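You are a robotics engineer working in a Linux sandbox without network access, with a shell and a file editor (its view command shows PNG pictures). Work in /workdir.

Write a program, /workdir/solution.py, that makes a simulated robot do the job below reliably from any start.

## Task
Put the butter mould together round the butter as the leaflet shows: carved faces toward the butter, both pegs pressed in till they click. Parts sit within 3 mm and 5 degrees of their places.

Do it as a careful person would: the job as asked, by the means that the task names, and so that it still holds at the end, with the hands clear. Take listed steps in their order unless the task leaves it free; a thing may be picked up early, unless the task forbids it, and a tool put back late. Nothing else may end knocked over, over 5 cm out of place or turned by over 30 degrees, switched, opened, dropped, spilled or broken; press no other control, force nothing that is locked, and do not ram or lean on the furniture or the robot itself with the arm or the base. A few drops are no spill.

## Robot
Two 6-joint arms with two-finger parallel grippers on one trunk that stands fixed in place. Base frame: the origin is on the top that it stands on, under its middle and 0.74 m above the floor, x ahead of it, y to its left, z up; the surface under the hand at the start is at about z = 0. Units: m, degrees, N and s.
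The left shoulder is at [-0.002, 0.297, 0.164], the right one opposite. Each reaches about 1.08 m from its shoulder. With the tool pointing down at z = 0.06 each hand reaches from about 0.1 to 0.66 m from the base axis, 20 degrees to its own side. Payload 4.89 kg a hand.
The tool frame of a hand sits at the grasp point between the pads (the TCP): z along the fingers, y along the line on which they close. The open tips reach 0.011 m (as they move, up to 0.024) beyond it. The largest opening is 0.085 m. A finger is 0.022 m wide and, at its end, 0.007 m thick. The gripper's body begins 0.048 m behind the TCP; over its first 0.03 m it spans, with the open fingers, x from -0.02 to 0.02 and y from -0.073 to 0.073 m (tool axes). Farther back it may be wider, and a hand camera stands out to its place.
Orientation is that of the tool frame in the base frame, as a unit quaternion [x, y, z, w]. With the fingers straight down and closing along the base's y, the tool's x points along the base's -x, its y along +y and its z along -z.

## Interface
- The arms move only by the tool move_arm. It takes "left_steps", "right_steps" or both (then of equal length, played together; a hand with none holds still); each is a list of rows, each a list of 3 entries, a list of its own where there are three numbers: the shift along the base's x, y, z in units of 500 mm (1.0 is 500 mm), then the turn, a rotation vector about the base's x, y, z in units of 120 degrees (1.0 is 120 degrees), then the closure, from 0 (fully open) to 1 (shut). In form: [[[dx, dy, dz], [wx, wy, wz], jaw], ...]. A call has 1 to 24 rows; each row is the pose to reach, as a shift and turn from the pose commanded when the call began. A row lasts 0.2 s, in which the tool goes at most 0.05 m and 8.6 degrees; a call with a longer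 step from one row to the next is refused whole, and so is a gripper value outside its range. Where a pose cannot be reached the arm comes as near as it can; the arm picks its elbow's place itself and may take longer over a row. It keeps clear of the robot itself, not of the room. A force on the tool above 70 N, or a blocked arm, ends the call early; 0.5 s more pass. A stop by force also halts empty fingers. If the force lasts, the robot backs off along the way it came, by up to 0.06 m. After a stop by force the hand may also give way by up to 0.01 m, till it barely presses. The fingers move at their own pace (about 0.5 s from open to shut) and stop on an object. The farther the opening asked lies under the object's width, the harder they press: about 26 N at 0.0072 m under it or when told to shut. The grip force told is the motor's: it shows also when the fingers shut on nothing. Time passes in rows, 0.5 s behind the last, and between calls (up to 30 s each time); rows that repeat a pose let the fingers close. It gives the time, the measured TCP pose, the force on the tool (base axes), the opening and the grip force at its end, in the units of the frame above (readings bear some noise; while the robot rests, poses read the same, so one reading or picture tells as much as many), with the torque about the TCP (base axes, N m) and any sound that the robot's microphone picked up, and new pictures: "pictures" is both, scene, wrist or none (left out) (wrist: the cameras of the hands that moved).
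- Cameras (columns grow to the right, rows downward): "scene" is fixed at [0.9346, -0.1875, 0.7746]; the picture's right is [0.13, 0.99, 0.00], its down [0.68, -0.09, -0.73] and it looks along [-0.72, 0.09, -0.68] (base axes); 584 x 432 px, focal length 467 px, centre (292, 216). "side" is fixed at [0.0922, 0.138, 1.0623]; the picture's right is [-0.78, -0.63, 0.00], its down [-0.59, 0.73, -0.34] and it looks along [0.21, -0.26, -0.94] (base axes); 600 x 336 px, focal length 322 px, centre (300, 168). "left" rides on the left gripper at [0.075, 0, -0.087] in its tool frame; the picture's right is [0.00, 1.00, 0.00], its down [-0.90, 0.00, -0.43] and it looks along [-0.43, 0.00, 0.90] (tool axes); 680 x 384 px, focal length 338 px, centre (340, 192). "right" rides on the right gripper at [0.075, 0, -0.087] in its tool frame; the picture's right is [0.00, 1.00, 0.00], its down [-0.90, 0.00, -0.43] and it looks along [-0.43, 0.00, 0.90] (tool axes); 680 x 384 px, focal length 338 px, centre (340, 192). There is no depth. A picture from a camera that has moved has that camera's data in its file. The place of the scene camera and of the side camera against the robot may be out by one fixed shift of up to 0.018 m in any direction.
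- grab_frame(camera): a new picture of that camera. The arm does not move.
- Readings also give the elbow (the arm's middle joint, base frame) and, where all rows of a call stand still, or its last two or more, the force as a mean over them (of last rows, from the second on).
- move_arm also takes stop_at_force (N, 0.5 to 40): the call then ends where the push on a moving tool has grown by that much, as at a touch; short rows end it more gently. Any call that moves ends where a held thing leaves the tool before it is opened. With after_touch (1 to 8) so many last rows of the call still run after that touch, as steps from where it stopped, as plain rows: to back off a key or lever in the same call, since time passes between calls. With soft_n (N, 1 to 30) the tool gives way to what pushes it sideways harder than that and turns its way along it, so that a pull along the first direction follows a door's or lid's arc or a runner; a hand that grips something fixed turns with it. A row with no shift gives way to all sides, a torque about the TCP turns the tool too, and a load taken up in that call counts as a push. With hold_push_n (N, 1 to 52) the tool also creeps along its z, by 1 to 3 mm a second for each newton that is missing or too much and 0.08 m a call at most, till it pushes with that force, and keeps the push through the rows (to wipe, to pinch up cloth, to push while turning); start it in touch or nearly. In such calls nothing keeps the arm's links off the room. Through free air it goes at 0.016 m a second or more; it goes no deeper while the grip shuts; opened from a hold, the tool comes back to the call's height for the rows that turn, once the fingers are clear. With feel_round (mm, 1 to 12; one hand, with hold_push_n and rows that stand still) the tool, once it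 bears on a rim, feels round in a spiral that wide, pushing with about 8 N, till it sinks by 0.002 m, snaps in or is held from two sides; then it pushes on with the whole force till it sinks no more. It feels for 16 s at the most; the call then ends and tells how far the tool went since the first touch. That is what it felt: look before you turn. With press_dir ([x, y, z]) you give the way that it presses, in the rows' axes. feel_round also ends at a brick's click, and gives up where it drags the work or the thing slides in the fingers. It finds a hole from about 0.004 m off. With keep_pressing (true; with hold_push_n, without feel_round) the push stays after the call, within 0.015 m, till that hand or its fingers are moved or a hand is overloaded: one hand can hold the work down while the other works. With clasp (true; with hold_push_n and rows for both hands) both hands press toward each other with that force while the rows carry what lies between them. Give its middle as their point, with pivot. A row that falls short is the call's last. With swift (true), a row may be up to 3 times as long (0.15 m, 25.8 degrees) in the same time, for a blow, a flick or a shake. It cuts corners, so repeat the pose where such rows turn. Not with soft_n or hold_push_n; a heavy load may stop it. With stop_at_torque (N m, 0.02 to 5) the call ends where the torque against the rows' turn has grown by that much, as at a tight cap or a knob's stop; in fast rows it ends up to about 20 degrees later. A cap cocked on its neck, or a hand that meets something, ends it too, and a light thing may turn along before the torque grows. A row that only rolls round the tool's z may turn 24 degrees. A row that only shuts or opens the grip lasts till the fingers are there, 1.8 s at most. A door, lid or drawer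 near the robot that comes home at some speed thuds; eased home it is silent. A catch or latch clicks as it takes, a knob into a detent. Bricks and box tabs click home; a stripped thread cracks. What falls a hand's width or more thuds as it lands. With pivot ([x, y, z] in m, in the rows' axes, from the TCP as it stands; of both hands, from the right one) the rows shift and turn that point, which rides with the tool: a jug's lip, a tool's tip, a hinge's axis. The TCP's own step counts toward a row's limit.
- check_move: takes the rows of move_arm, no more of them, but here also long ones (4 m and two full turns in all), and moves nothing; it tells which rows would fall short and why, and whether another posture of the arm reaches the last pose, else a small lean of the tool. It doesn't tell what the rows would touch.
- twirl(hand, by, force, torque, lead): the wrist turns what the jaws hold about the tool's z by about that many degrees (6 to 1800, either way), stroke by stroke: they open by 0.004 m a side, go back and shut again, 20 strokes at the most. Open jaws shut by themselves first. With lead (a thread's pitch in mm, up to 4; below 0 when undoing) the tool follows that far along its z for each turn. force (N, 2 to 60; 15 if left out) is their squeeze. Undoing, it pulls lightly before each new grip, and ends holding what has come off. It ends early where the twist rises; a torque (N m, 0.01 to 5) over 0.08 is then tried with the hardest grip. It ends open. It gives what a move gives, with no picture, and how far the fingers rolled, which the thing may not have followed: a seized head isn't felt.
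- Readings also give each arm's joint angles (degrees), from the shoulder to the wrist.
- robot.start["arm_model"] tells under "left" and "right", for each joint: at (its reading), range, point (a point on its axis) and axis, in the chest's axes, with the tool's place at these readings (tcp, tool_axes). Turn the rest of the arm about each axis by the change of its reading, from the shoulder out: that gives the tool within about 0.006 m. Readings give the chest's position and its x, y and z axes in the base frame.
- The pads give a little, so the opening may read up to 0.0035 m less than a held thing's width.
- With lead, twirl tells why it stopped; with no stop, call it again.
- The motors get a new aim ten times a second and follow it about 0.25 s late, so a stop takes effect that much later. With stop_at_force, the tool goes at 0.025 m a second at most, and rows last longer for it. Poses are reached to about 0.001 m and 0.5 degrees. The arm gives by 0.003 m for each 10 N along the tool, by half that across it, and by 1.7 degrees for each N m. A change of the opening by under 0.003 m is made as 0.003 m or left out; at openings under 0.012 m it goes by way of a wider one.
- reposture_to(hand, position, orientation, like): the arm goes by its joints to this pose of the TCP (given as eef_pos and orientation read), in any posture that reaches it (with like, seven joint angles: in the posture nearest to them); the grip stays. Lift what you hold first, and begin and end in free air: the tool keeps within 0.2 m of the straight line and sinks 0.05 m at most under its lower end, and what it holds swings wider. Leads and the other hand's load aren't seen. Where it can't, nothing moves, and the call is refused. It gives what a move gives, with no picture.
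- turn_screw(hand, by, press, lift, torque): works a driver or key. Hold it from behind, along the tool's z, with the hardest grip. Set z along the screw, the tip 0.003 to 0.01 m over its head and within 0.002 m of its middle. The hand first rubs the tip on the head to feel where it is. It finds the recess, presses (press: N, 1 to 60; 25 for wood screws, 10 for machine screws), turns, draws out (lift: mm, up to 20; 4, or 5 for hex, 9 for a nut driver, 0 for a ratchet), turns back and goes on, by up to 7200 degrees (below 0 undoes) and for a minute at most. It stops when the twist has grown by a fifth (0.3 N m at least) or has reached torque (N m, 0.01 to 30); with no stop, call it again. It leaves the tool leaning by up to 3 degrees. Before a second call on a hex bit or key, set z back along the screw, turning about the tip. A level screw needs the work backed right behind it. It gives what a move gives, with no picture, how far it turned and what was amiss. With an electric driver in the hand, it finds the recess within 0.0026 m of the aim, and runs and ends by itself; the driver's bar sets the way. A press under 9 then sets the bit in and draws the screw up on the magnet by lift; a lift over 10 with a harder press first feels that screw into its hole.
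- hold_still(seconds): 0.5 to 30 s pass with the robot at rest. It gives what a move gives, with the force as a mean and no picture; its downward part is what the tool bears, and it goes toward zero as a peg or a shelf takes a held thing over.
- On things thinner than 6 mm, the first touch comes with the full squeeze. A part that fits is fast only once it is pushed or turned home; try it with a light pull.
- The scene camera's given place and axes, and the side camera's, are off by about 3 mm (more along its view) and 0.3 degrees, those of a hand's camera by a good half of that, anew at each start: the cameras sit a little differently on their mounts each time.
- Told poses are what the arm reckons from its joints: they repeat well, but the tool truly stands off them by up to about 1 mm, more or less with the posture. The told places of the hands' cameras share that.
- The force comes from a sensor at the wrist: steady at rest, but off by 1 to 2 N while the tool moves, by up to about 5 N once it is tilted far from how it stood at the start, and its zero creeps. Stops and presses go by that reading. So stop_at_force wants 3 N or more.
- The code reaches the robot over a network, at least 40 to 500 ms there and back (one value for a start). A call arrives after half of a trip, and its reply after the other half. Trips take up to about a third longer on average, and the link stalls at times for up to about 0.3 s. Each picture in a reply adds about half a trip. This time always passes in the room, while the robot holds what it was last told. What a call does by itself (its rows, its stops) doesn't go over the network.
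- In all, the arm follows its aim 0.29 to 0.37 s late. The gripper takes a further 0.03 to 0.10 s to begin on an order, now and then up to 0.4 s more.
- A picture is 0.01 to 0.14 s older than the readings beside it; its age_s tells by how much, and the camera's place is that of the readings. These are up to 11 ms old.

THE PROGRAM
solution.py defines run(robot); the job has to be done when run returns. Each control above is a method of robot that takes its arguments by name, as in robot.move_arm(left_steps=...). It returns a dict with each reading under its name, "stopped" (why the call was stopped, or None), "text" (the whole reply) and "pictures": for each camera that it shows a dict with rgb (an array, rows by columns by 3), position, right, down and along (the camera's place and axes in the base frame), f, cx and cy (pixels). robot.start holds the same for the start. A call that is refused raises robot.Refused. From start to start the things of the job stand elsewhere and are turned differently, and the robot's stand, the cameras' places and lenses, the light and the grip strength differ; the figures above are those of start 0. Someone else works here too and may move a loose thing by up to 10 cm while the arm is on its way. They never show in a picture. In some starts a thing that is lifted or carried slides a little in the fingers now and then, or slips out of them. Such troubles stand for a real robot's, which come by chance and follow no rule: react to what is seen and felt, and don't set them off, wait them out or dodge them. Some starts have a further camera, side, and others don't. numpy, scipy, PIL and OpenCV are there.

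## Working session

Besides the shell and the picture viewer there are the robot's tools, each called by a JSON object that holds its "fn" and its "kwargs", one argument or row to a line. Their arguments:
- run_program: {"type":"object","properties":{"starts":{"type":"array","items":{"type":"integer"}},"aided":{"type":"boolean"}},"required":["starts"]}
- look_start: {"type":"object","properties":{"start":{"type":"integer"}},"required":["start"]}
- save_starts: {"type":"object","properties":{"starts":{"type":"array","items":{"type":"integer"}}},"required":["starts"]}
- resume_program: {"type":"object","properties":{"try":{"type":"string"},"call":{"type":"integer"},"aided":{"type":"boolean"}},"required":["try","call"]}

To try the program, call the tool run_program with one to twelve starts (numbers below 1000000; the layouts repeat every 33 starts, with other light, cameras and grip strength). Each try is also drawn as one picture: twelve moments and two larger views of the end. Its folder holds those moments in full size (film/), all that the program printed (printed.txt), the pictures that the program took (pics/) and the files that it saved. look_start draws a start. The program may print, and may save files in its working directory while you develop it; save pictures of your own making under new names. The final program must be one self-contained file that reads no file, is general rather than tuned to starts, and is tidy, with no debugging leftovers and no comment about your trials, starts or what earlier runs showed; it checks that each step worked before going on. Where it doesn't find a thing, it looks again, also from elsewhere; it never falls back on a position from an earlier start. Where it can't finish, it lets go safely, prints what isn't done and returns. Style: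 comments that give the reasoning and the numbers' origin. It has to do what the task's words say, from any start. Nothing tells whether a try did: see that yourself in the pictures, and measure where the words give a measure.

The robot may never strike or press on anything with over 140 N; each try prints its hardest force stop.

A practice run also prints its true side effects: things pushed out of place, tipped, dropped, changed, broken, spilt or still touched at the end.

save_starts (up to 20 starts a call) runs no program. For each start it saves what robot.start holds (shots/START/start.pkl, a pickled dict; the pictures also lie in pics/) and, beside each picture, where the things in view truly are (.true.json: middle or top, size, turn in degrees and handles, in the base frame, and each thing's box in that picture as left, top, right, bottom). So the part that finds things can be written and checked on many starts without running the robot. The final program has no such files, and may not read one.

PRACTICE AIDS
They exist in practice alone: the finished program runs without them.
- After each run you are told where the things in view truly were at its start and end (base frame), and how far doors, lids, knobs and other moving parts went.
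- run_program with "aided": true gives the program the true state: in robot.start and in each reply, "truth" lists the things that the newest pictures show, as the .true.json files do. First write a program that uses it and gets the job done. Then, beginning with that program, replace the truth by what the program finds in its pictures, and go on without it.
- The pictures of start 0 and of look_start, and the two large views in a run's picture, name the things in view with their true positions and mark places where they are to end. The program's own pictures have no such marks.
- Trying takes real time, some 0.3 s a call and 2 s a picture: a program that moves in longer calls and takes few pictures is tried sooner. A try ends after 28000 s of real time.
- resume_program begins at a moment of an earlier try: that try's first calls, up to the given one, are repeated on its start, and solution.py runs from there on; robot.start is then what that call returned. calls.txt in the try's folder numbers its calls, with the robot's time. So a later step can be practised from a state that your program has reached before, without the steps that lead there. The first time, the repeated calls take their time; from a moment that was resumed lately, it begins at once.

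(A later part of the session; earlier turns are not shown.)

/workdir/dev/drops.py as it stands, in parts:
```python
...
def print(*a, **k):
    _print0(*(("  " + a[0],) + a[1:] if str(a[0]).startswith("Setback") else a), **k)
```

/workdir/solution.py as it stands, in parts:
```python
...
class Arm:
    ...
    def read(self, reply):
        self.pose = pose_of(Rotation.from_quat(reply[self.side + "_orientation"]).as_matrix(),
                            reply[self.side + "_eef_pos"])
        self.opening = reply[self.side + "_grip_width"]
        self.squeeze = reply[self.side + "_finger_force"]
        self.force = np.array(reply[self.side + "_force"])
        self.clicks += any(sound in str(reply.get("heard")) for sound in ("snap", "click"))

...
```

{"fn": "run_program", "kwargs": {
  "starts": [130,131,132,133,134,135,136,137,138,139,140,141]
}}

```text
start 130: the program ran to its end; ended at 699 s after 396 calls; force stops 0; side effects: none; picture: runs/039_start130/film.png
truly, at the start (base frame, m): carved rosette block middle [0.189, -0.233, 0.027], turned 8.0 degrees; cold butter pat middle [0.176, -0.333, 0.035], turned -177.0 degrees; wide mould side middle [0.448, 0.065, 0.057], turned -90.0 degrees; wide mould side middle [0.363, 0.125, 0.057], turned -90.0 degrees; narrow mould side middle [0.448, -0.315, 0.057], turned -90.0 degrees; narrow mould side middle [0.448, -0.415, 0.057], turned -90.0 degrees; mould hoop middle [0.235, 0.095, 0.02], turned -90.0 degrees; butter plunger middle [0.147, -0.093, 0.041], turned -69.0 degrees; locking peg middle [0.34, -0.315, 0.064], turned -90.0 degrees; locking peg middle [0.34, -0.415, 0.064], turned -90.0 degrees; butter mould foot middle [0.35, -0.135, 0.027], turned -90.0 degrees;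 blue dairy board middle [0.32, -0.135, 0.018], turned -90.0 degrees; butter mould leaflet middle [0.617, 0.146, 0.133], turned -92.0 degrees; folded green t-shirt middle [0.595, -0.62, 0.031], turned 91.0 degrees; folded blue t-shirt middle [0.585, -0.624, 0.01], turned 89.0 degrees
truly, at the end (base frame, m): carved rosette block middle [0.35, -0.136, 0.039], turned -90.0 degrees; cold butter pat middle [0.35, -0.136, 0.077], turned 90.0 degrees; wide mould side middle [0.314, -0.136, 0.075], turned 90.0 degrees; wide mould side middle [0.387, -0.135, 0.075], turned -90.0 degrees; narrow mould side middle [0.35, -0.182, 0.075], turned 180.0 degrees; narrow mould side middle [0.349, -0.09, 0.075], turned 0.0 degrees; mould hoop middle [0.35, -0.136, 0.098], turned 90.0 degrees; butter plunger middle [0.35, -0.136, 0.131], turned 90.0 degrees; locking peg middle [0.35, -0.057, 0.076], turned 10.0 degrees; locking peg middle [0.35, -0.213, 0.076], turned -48.0 degrees
The mould is put together.

start 131: the program ran to its end; ended at 826 s after 408 calls; force stops 0; side effects: none; picture: runs/039_start131/film.png
truly, at the start (base frame, m): carved rosette block middle [0.185, -0.211, 0.027], turned -36.0 degrees; cold butter pat middle [0.273, -0.404, 0.035], turned -175.0 degrees; wide mould side middle [0.448, 0.065, 0.057], turned -90.0 degrees; wide mould side middle [0.363, 0.125, 0.057], turned -90.0 degrees; narrow mould side middle [0.448, -0.315, 0.057], turned -90.0 degrees; narrow mould side middle [0.448, -0.415, 0.057], turned -90.0 degrees; mould hoop middle [0.184, 0.092, 0.02], turned -96.0 degrees; butter plunger middle [0.144, -0.103, 0.039], turned -88.0 degrees; locking peg middle [0.34, -0.315, 0.064], turned -90.0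 degrees; locking peg middle [0.34, -0.415, 0.064], turned -90.0 degrees; butter mould leaflet middle [0.608, 0.11, 0.133], turned -92.0 degrees; yellow t-shirt middle [0.608, -0.295, 0.032], its own corners (two of the hem, then the upper outer ends) [[0.547, -0.298, 0.002], [0.601, -0.293, 0.001], [0.642, -0.396, 0.001], [0.558, -0.217, 0.001]], the middle of its top edge [0.691, -0.304, 0.003], 19% lying open; folded green t-shirt middle [0.595, -0.62, 0.031], turned 91.0 degrees; folded blue t-shirt middle [0.585, -0.624, 0.01], turned 89.0 degrees; butter mould foot middle [0.35, -0.135, 0.027], turned -90.0 degrees; blue dairy board middle [0.32, -0.135, 0.018], turned -90.0 degrees
truly, at the end (base frame, m): cold butter pat middle [0.35, -0.135, 0.077], turned 90.0 degrees; wide mould side middle [0.387, -0.135, 0.075], turned -90.0 degrees; wide mould side middle [0.314, -0.135, 0.075], turned 90.0 degrees; narrow mould side middle [0.35, -0.088, 0.075], turned 0.0 degrees; narrow mould side middle [0.351, -0.181, 0.075], turned -180.0 degrees; mould hoop middle [0.351, -0.134, 0.098], turned -90.0 degrees; butter plunger middle [0.351, -0.135, 0.131], turned 90.0 degrees; locking peg middle [0.35, -0.213, 0.076], turned -85.0 degrees; locking peg middle [0.35, -0.057, 0.076], turned -37.0 degrees
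The mould is put together.

start 132: the program ran to its end; ended at 786 s after 438 calls; force stops 0; side effects: none; picture: runs/039_start132/film.png
truly, at the start (base frame, m): carved rosette block middle [0.151, -0.253, 0.025], turned 81.0 degrees; cold butter pat middle [0.181, -0.357, 0.035], turned -56.0 degrees; wide mould side middle [0.448, 0.065, 0.057], turned -90.0 degrees; wide mould side middle [0.363, 0.125, 0.057], turned -90.0 degrees; narrow mould side middle [0.448, -0.315, 0.057], turned -90.0 degrees; narrow mould side middle [0.448, -0.415, 0.057], turned -90.0 degrees; mould hoop middle [0.235, 0.095, 0.02], turned -90.0 degrees; butter plunger middle [0.204, -0.136, 0.044], turned -120.0 degrees; locking peg middle [0.34, -0.315, 0.064], turned -90.0 degrees; locking peg middle [0.34, -0.415, 0.064], turned -90.0 degrees; butter mould leaflet middle [0.623, 0.077, 0.133], turned -94.0 degrees; butter mould foot middle [0.35, -0.135, 0.027], turned -90.0 degrees; folded green t-shirt middle [0.595, -0.62, 0.031], turned 91.0 degrees; folded blue t-shirt middle [0.585, -0.624, 0.01], turned 89.0 degrees; blue dairy board middle [0.32, -0.135, 0.018], turned -90.0 degrees; yellow t-shirt middle [0.608, -0.295, 0.032], its own corners (two of the hem, then the upper outer ends) [[0.547, -0.298, 0.002], [0.601, -0.293, 0.001], [0.642, -0.396, 0.001], [0.558, -0.217, 0.001]], the middle of its top edge [0.691, -0.304, 0.003], 19% lying open
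truly, at the end (base frame, m): carved rosette block middle [0.35, -0.135, 0.039], turned 90.0 degrees; cold butter pat middle [0.349, -0.135, 0.077], turned 90.0 degrees; wide mould side middle [0.314, -0.135, 0.075], turned 90.0 degrees; wide mould side middle [0.386, -0.135, 0.075], turned -90.0 degrees; narrow mould side middle [0.35, -0.181, 0.075], turned -180.0 degrees; narrow mould side middle [0.35, -0.089, 0.075], turned 0.0 degrees; mould hoop middle [0.35, -0.135, 0.098], turned 90.0 degrees; butter plunger middle [0.349, -0.135, 0.131], turned -91.0 degrees; locking peg middle [0.35, -0.057, 0.076], turned -27.0 degrees; locking peg middle [0.35, -0.213, 0.076], turned -33.0 degrees
Setback with the narrow side: stopped in row 4 (right hand): the held thing left the tool; the commanded pose is now the measured one
The mould is put together.

start 133: the program ran to its end; ended at 716 s after 409 calls; force stops 0; side effects: none; picture: runs/039_start133/film.png
truly, at the start (base frame, m): carved rosette block middle [0.208, -0.266, 0.027], turned 149.0 degrees; cold butter pat middle [0.271, -0.375, 0.035], turned -35.0 degrees; wide mould side middle [0.448, 0.065, 0.057], turned -90.0 degrees; wide mould side middle [0.363, 0.125, 0.057], turned -90.0 degrees; narrow mould side middle [0.448, -0.315, 0.057], turned -90.0 degrees; narrow mould side middle [0.448, -0.415, 0.057], turned -90.0 degrees; mould hoop middle [0.181, 0.136, 0.02], turned 175.0 degrees; butter plunger middle [0.216, -0.019, 0.044], turned -72.0 degrees; locking peg middle [0.34, -0.315, 0.064], turned -90.0 degrees; locking peg middle [0.34, -0.415, 0.064], turned -90.0 degrees; butter mould leaflet middle [0.611, 0.032, 0.133], turned -93.0 degrees;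 butter mould foot middle [0.35, -0.135, 0.027], turned -90.0 degrees; folded green t-shirt middle [0.595, -0.62, 0.031], turned 91.0 degrees; blue dairy board middle [0.32, -0.135, 0.018], turned -90.0 degrees; folded blue t-shirt middle [0.585, -0.624, 0.01], turned 89.0 degrees; yellow t-shirt middle [0.608, -0.295, 0.032], its own corners (two of the hem, then the upper outer ends) [[0.547, -0.298, 0.002], [0.601, -0.293, 0.001], [0.642, -0.396, 0.001], [0.558, -0.217, 0.001]], the middle of its top edge [0.691, -0.304, 0.003], 19% lying open
truly, at the end (base frame, m): carved rosette block middle [0.35, -0.135, 0.039], turned 90.0 degrees; cold butter pat middle [0.35, -0.135, 0.077], turned -90.0 degrees; wide mould side middle [0.314, -0.135, 0.075], turned 90.0 degrees; wide mould side middle [0.386, -0.136, 0.075], turned -90.0 degrees; narrow mould side middle [0.349, -0.181, 0.075], turned 180.0 degrees; narrow mould side middle [0.35, -0.089, 0.075], turned 0.0 degrees; mould hoop middle [0.351, -0.135, 0.098], turned 90.0 degrees; butter plunger middle [0.35, -0.134, 0.131], turned -90.0 degrees; locking peg middle [0.35, -0.057, 0.076], turned -51.0 degrees; locking peg middle [0.35, -0.213, 0.076], turned -31.0 degrees
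The mould is put together.

start 134: the program ran to its end; ended at 769 s after 457 calls; force stops 0; side effects: none; picture: runs/039_start134/film.png
truly, at the start (base frame, m): carved rosette block middle [0.19, -0.256, 0.027], turned -153.0 degrees; cold butter pat middle [0.22, -0.36, 0.035], turned -90.0 degrees; wide mould side middle [0.448, 0.065, 0.057], turned -90.0 degrees; wide mould side middle [0.363, 0.125, 0.057], turned -90.0 degrees; narrow mould side middle [0.448, -0.315, 0.057], turned -90.0 degrees; narrow mould side middle [0.448, -0.415, 0.057], turned -90.0 degrees; mould hoop middle [0.199, 0.123, 0.02], turned 149.0 degrees; butter plunger middle [0.148, -0.09, 0.041], turned 6.0 degrees; locking peg middle [0.34, -0.315, 0.064], turned -90.0 degrees; locking peg middle [0.34, -0.415, 0.064], turned -90.0 degrees; butter mould leaflet middle [0.619, 0.057, 0.133], turned -97.0 degrees; folded green t-shirt middle [0.595, -0.62, 0.031], turned 91.0 degrees; folded blue t-shirt middle [0.585, -0.624, 0.01], turned 89.0 degrees; yellow t-shirt middle [0.608, -0.295, 0.032], its own corners (two of the hem, then the upper outer ends) [[0.547, -0.298, 0.002], [0.601, -0.293, 0.001], [0.642, -0.396, 0.001], [0.558, -0.217, 0.001]], the middle of its top edge [0.691, -0.304, 0.003], 19% lying open; butter mould foot middle [0.35, -0.135, 0.027], turned -90.0 degrees
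truly, at the end (base frame, m): carved rosette block middle [0.349, -0.136, 0.039], turned -90.0 degrees; cold butter pat middle [0.35, -0.135, 0.077], turned -90.0 degrees; wide mould side middle [0.386, -0.136, 0.075], turned -90.0 degrees; wide mould side middle [0.314, -0.135, 0.075], turned 90.0 degrees; narrow mould side middle [0.351, -0.089, 0.075], turned 0.0 degrees; narrow mould side middle [0.349, -0.181, 0.075], turned 180.0 degrees; mould hoop middle [0.35, -0.135, 0.098], turned 90.0 degrees; butter plunger middle [0.35, -0.136, 0.131], turned 90.0 degrees; locking peg middle [0.35, -0.213, 0.076], turned -77.0 degrees; locking peg middle [0.35, -0.057, 0.076], turned 17.0 degrees
Setback with the rosette block: the rosette block is not where it was seen
Setback with the rosette block: the arm fell short
The mould is put together.

start 135: the program ran to its end; ended at 707 s after 406 calls; force stops 0; side effects: none; picture: runs/039_start135/film.png
truly, at the start (base frame, m): carved rosette block middle [0.227, -0.187, 0.027], turned -164.0 degrees; cold butter pat middle [0.262, -0.348, 0.035], turned -34.0 degrees; wide mould side middle [0.448, 0.065, 0.057], turned -90.0 degrees; wide mould side middle [0.363, 0.125, 0.057], turned -90.0 degrees; narrow mould side middle [0.448, -0.315, 0.057], turned -90.0 degrees; narrow mould side middle [0.448, -0.415, 0.057], turned -90.0 degrees; mould hoop middle [0.18, 0.129, 0.02], turned 106.0 degrees; butter plunger middle [0.236, -0.042, 0.044], turned -105.0 degrees; locking peg middle [0.34, -0.315, 0.064], turned -90.0 degrees; locking peg middle [0.34, -0.415, 0.064], turned -90.0 degrees; butter mould leaflet middle [0.612, 0.039, 0.133], turned -93.0 degrees; folded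 green t-shirt middle [0.595, -0.62, 0.031], turned 91.0 degrees; folded blue t-shirt middle [0.585, -0.624, 0.01], turned 89.0 degrees; butter mould foot middle [0.35, -0.135, 0.027], turned -90.0 degrees; yellow t-shirt middle [0.608, -0.295, 0.032], its own corners (two of the hem, then the upper outer ends) [[0.547, -0.298, 0.002], [0.601, -0.293, 0.001], [0.642, -0.396, 0.001], [0.558, -0.217, 0.001]], the middle of its top edge [0.691, -0.304, 0.003], 19% lying open; blue dairy board middle [0.32, -0.135, 0.018], turned -90.0 degrees
truly, at the end (base frame, m): cold butter pat middle [0.351, -0.136, 0.077], turned -90.0 degrees; wide mould side middle [0.386, -0.135, 0.075], turned -90.0 degrees; wide mould side middle [0.313, -0.135, 0.075], turned 90.0 degrees; narrow mould side middle [0.35, -0.089, 0.075], turned 0.0 degrees; narrow mould side middle [0.349, -0.182, 0.075], turned 180.0 degrees; mould hoop middle [0.35, -0.135, 0.098], turned -90.0 degrees; butter plunger middle [0.349, -0.135, 0.131], turned -90.0 degrees; locking peg middle [0.35, -0.213, 0.076], turned -80.0 degrees; locking peg middle [0.35, -0.057, 0.076], turned 0.0 degrees
The mould is put together.

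start 136: the program ran to its end; ended at 729 s after 398 calls; force stops 0; side effects: none; picture: runs/039_start136/film.png
truly, at the start (base frame, m): carved rosette block middle [0.19, -0.256, 0.027], turned -138.0 degrees; cold butter pat middle [0.271, -0.435, 0.035], turned 117.0 degrees; wide mould side middle [0.448, 0.065, 0.057], turned -90.0 degrees; wide mould side middle [0.363, 0.125, 0.057], turned -90.0 degrees; narrow mould side middle [0.448, -0.315, 0.057], turned -90.0 degrees; narrow mould side middle [0.448, -0.415, 0.057], turned -90.0 degrees; mould hoop middle [0.197, 0.183, 0.019], turned -23.0 degrees; butter plunger middle [0.206, -0.144, 0.044], turned 26.0 degrees; locking peg middle [0.34, -0.315, 0.064], turned -90.0 degrees; locking peg middle [0.34, -0.415, 0.064], turned -90.0 degrees; butter mould leaflet middle [0.607, 0.054, 0.133], turned -90.0 degrees; folded green t-shirt middle [0.595, -0.62, 0.031], turned 91.0 degrees; folded blue t-shirt middle [0.585, -0.624, 0.01], turned 89.0 degrees; yellow t-shirt middle [0.608, -0.295, 0.032], its own corners (two of the hem, then the upper outer ends) [[0.547, -0.298, 0.002], [0.601, -0.293, 0.001], [0.642, -0.396, 0.001], [0.558, -0.217, 0.001]], the middle of its top edge [0.691, -0.304, 0.003], 19% lying open; butter mould foot middle [0.35, -0.135, 0.027], turned -90.0 degrees
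truly, at the end (base frame, m): carved rosette block middle [0.35, -0.135, 0.039], turned -90.0 degrees; cold butter pat middle [0.35, -0.135, 0.077], turned 90.0 degrees; wide mould side middle [0.387, -0.135, 0.075], turned -90.0 degrees; wide mould side middle [0.313, -0.135, 0.075], turned 90.0 degrees; narrow mould side middle [0.351, -0.089, 0.075], turned 0.0 degrees; narrow mould side middle [0.35, -0.181, 0.075], turned 180.0 degrees; mould hoop middle [0.35, -0.135, 0.098], turned 90.0 degrees; butter plunger middle [0.349, -0.135, 0.131], turned 90.0 degrees; locking peg middle [0.35, -0.213, 0.076], turned -110.0 degrees; locking peg middle [0.35, -0.057, 0.076], turned -20.0 degrees
The mould is put together.

start 137: the program ran to its end; ended at 826 s after 458 calls; force stops 0; side effects: none; picture: runs/039_start137/film.png
truly, at the start (base frame, m): carved rosette block middle [0.169, -0.234, 0.027], turned 70.0 degrees; cold butter pat middle [0.279, -0.311, 0.035], turned 94.0 degrees; wide mould side middle [0.448, 0.065, 0.057], turned -90.0 degrees; wide mould side middle [0.363, 0.125, 0.057], turned -90.0 degrees; narrow mould side middle [0.448, -0.315, 0.057], turned -90.0 degrees; narrow mould side middle [0.448, -0.415, 0.057], turned -90.0 degrees; mould hoop middle [0.235, 0.095, 0.02], turned -90.0 degrees; butter plunger middle [0.21, -0.085, 0.044], turned -90.0 degrees; locking peg middle [0.34, -0.315, 0.064], turned -90.0 degrees; locking peg middle [0.34, -0.415, 0.064], turned -90.0 degrees; butter mould leaflet middle [0.61, 0.141, 0.133], turned -89.0 degrees; folded green t-shirt middle [0.595, -0.62, 0.031], turned 91.0 degrees; folded blue t-shirt middle [0.585, -0.624, 0.01], turned 89.0 degrees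; yellow t-shirt middle [0.608, -0.295, 0.032], its own corners (two of the hem, then the upper outer ends) [[0.547, -0.298, 0.002], [0.601, -0.293, 0.001], [0.642, -0.396, 0.001], [0.558, -0.217, 0.001]], the middle of its top edge [0.691, -0.304, 0.003], 19% lying open; butter mould foot middle [0.35, -0.135, 0.027], turned -90.0 degrees; blue dairy board middle [0.32, -0.135, 0.018], turned -90.0 degrees
truly, at the end (base frame, m): carved rosette block middle [0.35, -0.136, 0.039], turned -90.0 degrees; cold butter pat middle [0.35, -0.135, 0.077], turned 90.0 degrees; wide mould side middle [0.387, -0.135, 0.075], turned -90.0 degrees; wide mould side middle [0.314, -0.135, 0.075], turned 90.0 degrees; narrow mould side middle [0.35, -0.089, 0.075], turned 0.0 degrees; narrow mould side middle [0.35, -0.181, 0.075], turned 180.0 degrees; mould hoop middle [0.35, -0.135, 0.098], turned 90.0 degrees; butter plunger middle [0.35, -0.135, 0.131], turned -90.0 degrees; locking peg middle [0.35, -0.213, 0.076], turned -59.0 degrees; locking peg middle [0.35, -0.057, 0.076], turned -4.0 degrees
Setback with the rosette block: stopped in row 9 (left hand): the held thing left the tool; the commanded pose is now the measured one
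The mould is put together.

start 138: the program ran to its end; ended at 786 s after 410 calls; force stops 0; side effects: none; picture: runs/039_start138/film.png
truly, at the start (base frame, m): carved rosette block middle [0.246, -0.266, 0.027], turned 87.0 degrees; cold butter pat middle [0.167, -0.322, 0.035], turned 16.0 degrees; wide mould side middle [0.448, 0.065, 0.057], turned -90.0 degrees; wide mould side middle [0.363, 0.125, 0.057], turned -90.0 degrees; narrow mould side middle [0.448, -0.315, 0.057], turned -90.0 degrees; narrow mould side middle [0.448, -0.415, 0.057], turned -90.0 degrees; mould hoop middle [0.227, 0.124, 0.02], turned 8.0 degrees; butter plunger middle [0.179, -0.127, 0.044], turned -19.0 degrees; locking peg middle [0.34, -0.315, 0.064], turned -90.0 degrees; locking peg middle [0.34, -0.415, 0.064], turned -90.0 degrees; butter mould leaflet middle [0.599, 0.062, 0.133], turned -91.0 degrees; butter mould foot middle [0.35, -0.135, 0.027], turned -90.0 degrees; yellow t-shirt middle [0.608, -0.295, 0.032], its own corners (two of the hem, then the upper outer ends) [[0.547, -0.298, 0.002], [0.601, -0.292, 0.001], [0.642, -0.396, 0.001], [0.558, -0.217, 0.001]], the middle of its top edge [0.691, -0.304, 0.003], 19% lying open; blue dairy board middle [0.32, -0.135, 0.018], turned -90.0 degrees; folded green t-shirt middle [0.595, -0.62, 0.031], turned 91.0 degrees; folded blue t-shirt middle [0.585, -0.624, 0.01], turned 89.0 degrees
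truly, at the end (base frame, m): carved rosette block middle [0.35, -0.135, 0.039], turned 90.0 degrees; cold butter pat middle [0.35, -0.134, 0.077], turned 90.0 degrees; wide mould side middle [0.386, -0.135, 0.075], turned -90.0 degrees; wide mould side middle [0.314, -0.135, 0.075], turned 90.0 degrees; narrow mould side middle [0.349, -0.089, 0.075], turned 0.0 degrees; narrow mould side middle [0.35, -0.181, 0.075], turned -180.0 degrees; mould hoop middle [0.35, -0.135, 0.098], turned -90.0 degrees; butter plunger middle [0.35, -0.135, 0.131], turned -90.0 degrees; locking peg middle [0.35, -0.213, 0.076], turned -59.0 degrees; locking peg middle [0.35, -0.057, 0.076], turned -44.0 degrees
The mould is put together.

start 139: the program ran to its end; ended at 775 s after 427 calls; force stops 0; side effects: none; picture: runs/039_start139/film.png
truly, at the start (base frame, m): carved rosette block middle [0.171, -0.239, 0.027], turned -70.0 degrees; cold butter pat middle [0.275, -0.449, 0.035], turned 117.0 degrees; wide mould side middle [0.448, 0.065, 0.057], turned -90.0 degrees; wide mould side middle [0.363, 0.125, 0.057], turned -90.0 degrees; narrow mould side middle [0.448, -0.315, 0.057], turned -90.0 degrees; narrow mould side middle [0.448, -0.415, 0.057], turned -90.0 degrees; mould hoop middle [0.203, 0.147, 0.02], turned 105.0 degrees; butter plunger middle [0.232, -0.061, 0.044], turned 169.0 degrees; locking peg middle [0.34, -0.315, 0.064], turned -90.0 degrees; locking peg middle [0.34, -0.415, 0.064], turned -90.0 degrees; butter mould leaflet middle [0.625, 0.101, 0.133], turned -93.0 degrees; folded green t-shirt middle [0.595, -0.62, 0.031], turned 91.0 degrees; folded blue t-shirt middle [0.585, -0.624, 0.01], turned 89.0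 degrees; yellow t-shirt middle [0.608, -0.295, 0.032], its own corners (two of the hem, then the upper outer ends) [[0.547, -0.298, 0.002], [0.601, -0.292, 0.001], [0.642, -0.396, 0.001], [0.558, -0.217, 0.001]], the middle of its top edge [0.691, -0.304, 0.003], 19% lying open; butter mould foot middle [0.35, -0.135, 0.027], turned -90.0 degrees; blue dairy board middle [0.32, -0.135, 0.018], turned -90.0 degrees
truly, at the end (base frame, m): carved rosette block middle [0.35, -0.134, 0.039], turned -90.0 degrees; cold butter pat middle [0.35, -0.134, 0.077], turned 90.0 degrees; wide mould side middle [0.313, -0.134, 0.075], turned 90.0 degrees; wide mould side middle [0.386, -0.134, 0.075], turned -90.0 degrees; narrow mould side middle [0.35, -0.181, 0.075], turned 180.0 degrees; narrow mould side middle [0.35, -0.088, 0.075], turned 0.0 degrees; mould hoop middle [0.35, -0.134, 0.098], turned -90.0 degrees; butter plunger middle [0.35, -0.134, 0.131], turned 90.0 degrees; locking peg middle [0.35, -0.057, 0.076], turned -27.0 degrees; locking peg middle [0.35, -0.213, 0.076], turned -84.0 degrees
The mould is put together.

start 140: the program ran to its end; ended at 839 s after 433 calls; force stops 0; side effects: none; picture: runs/039_start140/film.png
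truly, at the start (base frame, m): carved rosette block middle [0.187, -0.205, 0.027], turned -95.0 degrees; cold butter pat middle [0.255, -0.355, 0.035], turned 122.0 degrees; wide mould side middle [0.448, 0.065, 0.057], turned -90.0 degrees; wide mould side middle [0.363, 0.125, 0.057], turned -90.0 degrees; narrow mould side middle [0.448, -0.315, 0.057], turned -90.0 degrees; narrow mould side middle [0.448, -0.415, 0.057], turned -90.0 degrees; mould hoop middle [0.212, 0.129, 0.02], turned -140.0 degrees; butter plunger middle [0.229, -0.057, 0.044], turned -137.0 degrees; locking peg middle [0.34, -0.315, 0.064], turned -90.0 degrees; locking peg middle [0.34, -0.415, 0.064], turned -90.0 degrees; butter mould leaflet middle [0.608, 0.143, 0.133], turned -92.0 degrees; yellow t-shirt middle [0.608, -0.295, 0.032], its own corners (two of the hem, then the upper outer ends) [[0.547, -0.298, 0.002], [0.601, -0.292, 0.001], [0.642, -0.396, 0.001], [0.558, -0.217, 0.001]], the middle of its top edge [0.691, -0.304, 0.003], 19% lying open; folded green t-shirt middle [0.595, -0.62, 0.031], turned 91.0 degrees; folded blue t-shirt middle [0.585, -0.624, 0.01], turned 89.0 degrees; butter mould foot middle [0.35, -0.135, 0.027], turned -90.0 degrees; blue dairy board middle [0.32, -0.135, 0.018], turned -90.0 degrees
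truly, at the end (base frame, m): carved rosette block middle [0.351, -0.136, 0.039], turned -90.0 degrees; cold butter pat middle [0.35, -0.135, 0.077], turned 90.0 degrees; wide mould side middle [0.386, -0.136, 0.075], turned -90.0 degrees; wide mould side middle [0.314, -0.136, 0.075], turned 90.0 degrees; narrow mould side middle [0.35, -0.089, 0.075], turned 0.0 degrees; narrow mould side middle [0.35, -0.182, 0.075], turned 180.0 degrees; mould hoop middle [0.35, -0.136, 0.098], turned 90.0 degrees; butter plunger middle [0.35, -0.136, 0.131], turned -90.0 degrees; locking peg middle [0.35, -0.213, 0.076], turned -122.0 degrees; locking peg middle [0.35, -0.057, 0.076], turned -9.0 degrees; folded green t-shirt middle [0.595, -0.62, 0.031], turned 91.0 degrees; folded blue t-shirt middle [0.585, -0.624, 0.01], turned 89.0 degrees
Setback with the plunger: the plunger is not where it was seen
The mould is put together.

start 141: the program ran to its end; ended at 745 s after 417 calls; force stops 0; side effects: none; picture: runs/039_start141/film.png
truly, at the start (base frame, m): carved rosette block middle [0.149, -0.216, 0.025], turned -165.0 degrees; cold butter pat middle [0.256, -0.325, 0.035], turned -109.0 degrees; wide mould side middle [0.448, 0.065, 0.057], turned -90.0 degrees; wide mould side middle [0.363, 0.125, 0.057], turned -90.0 degrees; narrow mould side middle [0.448, -0.315, 0.057], turned -90.0 degrees; narrow mould side middle [0.448, -0.415, 0.057], turned -90.0 degrees; mould hoop middle [0.235, 0.095, 0.02], turned -90.0 degrees; butter plunger middle [0.219, -0.059, 0.044], turned -112.0 degrees; locking peg middle [0.34, -0.315, 0.064], turned -90.0 degrees; locking peg middle [0.34, -0.415, 0.064], turned -90.0 degrees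; folded green t-shirt middle [0.595, -0.62, 0.031], turned 91.0 degrees; folded blue t-shirt middle [0.585, -0.624, 0.01], turned 89.0 degrees; butter mould leaflet middle [0.611, 0.162, 0.133], turned -94.0 degrees; yellow t-shirt middle [0.608, -0.295, 0.032], its own corners (two of the hem, then the upper outer ends) [[0.547, -0.298, 0.002], [0.601, -0.293, 0.001], [0.642, -0.396, 0.001], [0.558, -0.217, 0.001]], the middle of its top edge [0.691, -0.304, 0.003], 19% lying open; butter mould foot middle [0.35, -0.135, 0.027], turned -90.0 degrees; blue dairy board middle [0.32, -0.135, 0.018], turned -90.0 degrees
truly, at the end (base frame, m): carved rosette block middle [0.349, -0.135, 0.039], turned 90.0 degrees; cold butter pat middle [0.349, -0.135, 0.077], turned -91.0 degrees; wide mould side middle [0.386, -0.136, 0.075], turned -90.0 degrees; wide mould side middle [0.313, -0.136, 0.075], turned 90.0 degrees; narrow mould side middle [0.35, -0.09, 0.075], turned 0.0 degrees; narrow mould side middle [0.35, -0.182, 0.075], turned 180.0 degrees; mould hoop middle [0.35, -0.135, 0.098], turned 90.0 degrees; butter plunger middle [0.349, -0.136, 0.131], turned -90.0 degrees; locking peg middle [0.35, -0.213, 0.076], turned -58.0 degrees; locking peg middle [0.35, -0.057, 0.076], turned -42.0 degrees
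The mould is put together.
```

```bash
cd /workdir && cmp solution.py dev/final_v3.py && echo same && wc -l solution.py && python -c "import ast;ast.parse(open('solution.py').read());print('ok')" && grep -nE "open\(|truth|pickle|imwrite|imread|np\.load|np\.save|\.save\(" solution.py; ls -d runs/039_*; ls runs/039_start137
```

```text
same
2000 solution.py
ok
runs/039_start130
runs/039_start131
runs/039_start132
runs/039_start133
runs/039_start134
runs/039_start135
runs/039_start136
runs/039_start137
runs/039_start138
runs/039_start139
runs/039_start140
runs/039_start141
calls.txt
film
film.png
pics
printed.txt
solution.py
```

```bash
cd /workdir && for s in 131 132 134 135 137 140; do echo "=== $s"; cat runs/039_start$s/printed.txt | head -40; done
```

```text
=== 131
The mould is put together.
=== 132
Setback with the narrow side: stopped in row 4 (right hand): the held thing left the tool; the commanded pose is now the measured one
The mould is put together.
=== 134
Setback with the rosette block: the rosette block is not where it was seen
Setback with the rosette block: the arm fell short
The mould is put together.
=== 135
The mould is put together.
=== 137
Setback with the rosette block: stopped in row 9 (left hand): the held thing left the tool; the commanded pose is now the measured one
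The mould is put together.
=== 140
Setback with the plunger: the plunger is not where it was seen
The mould is put together.
```

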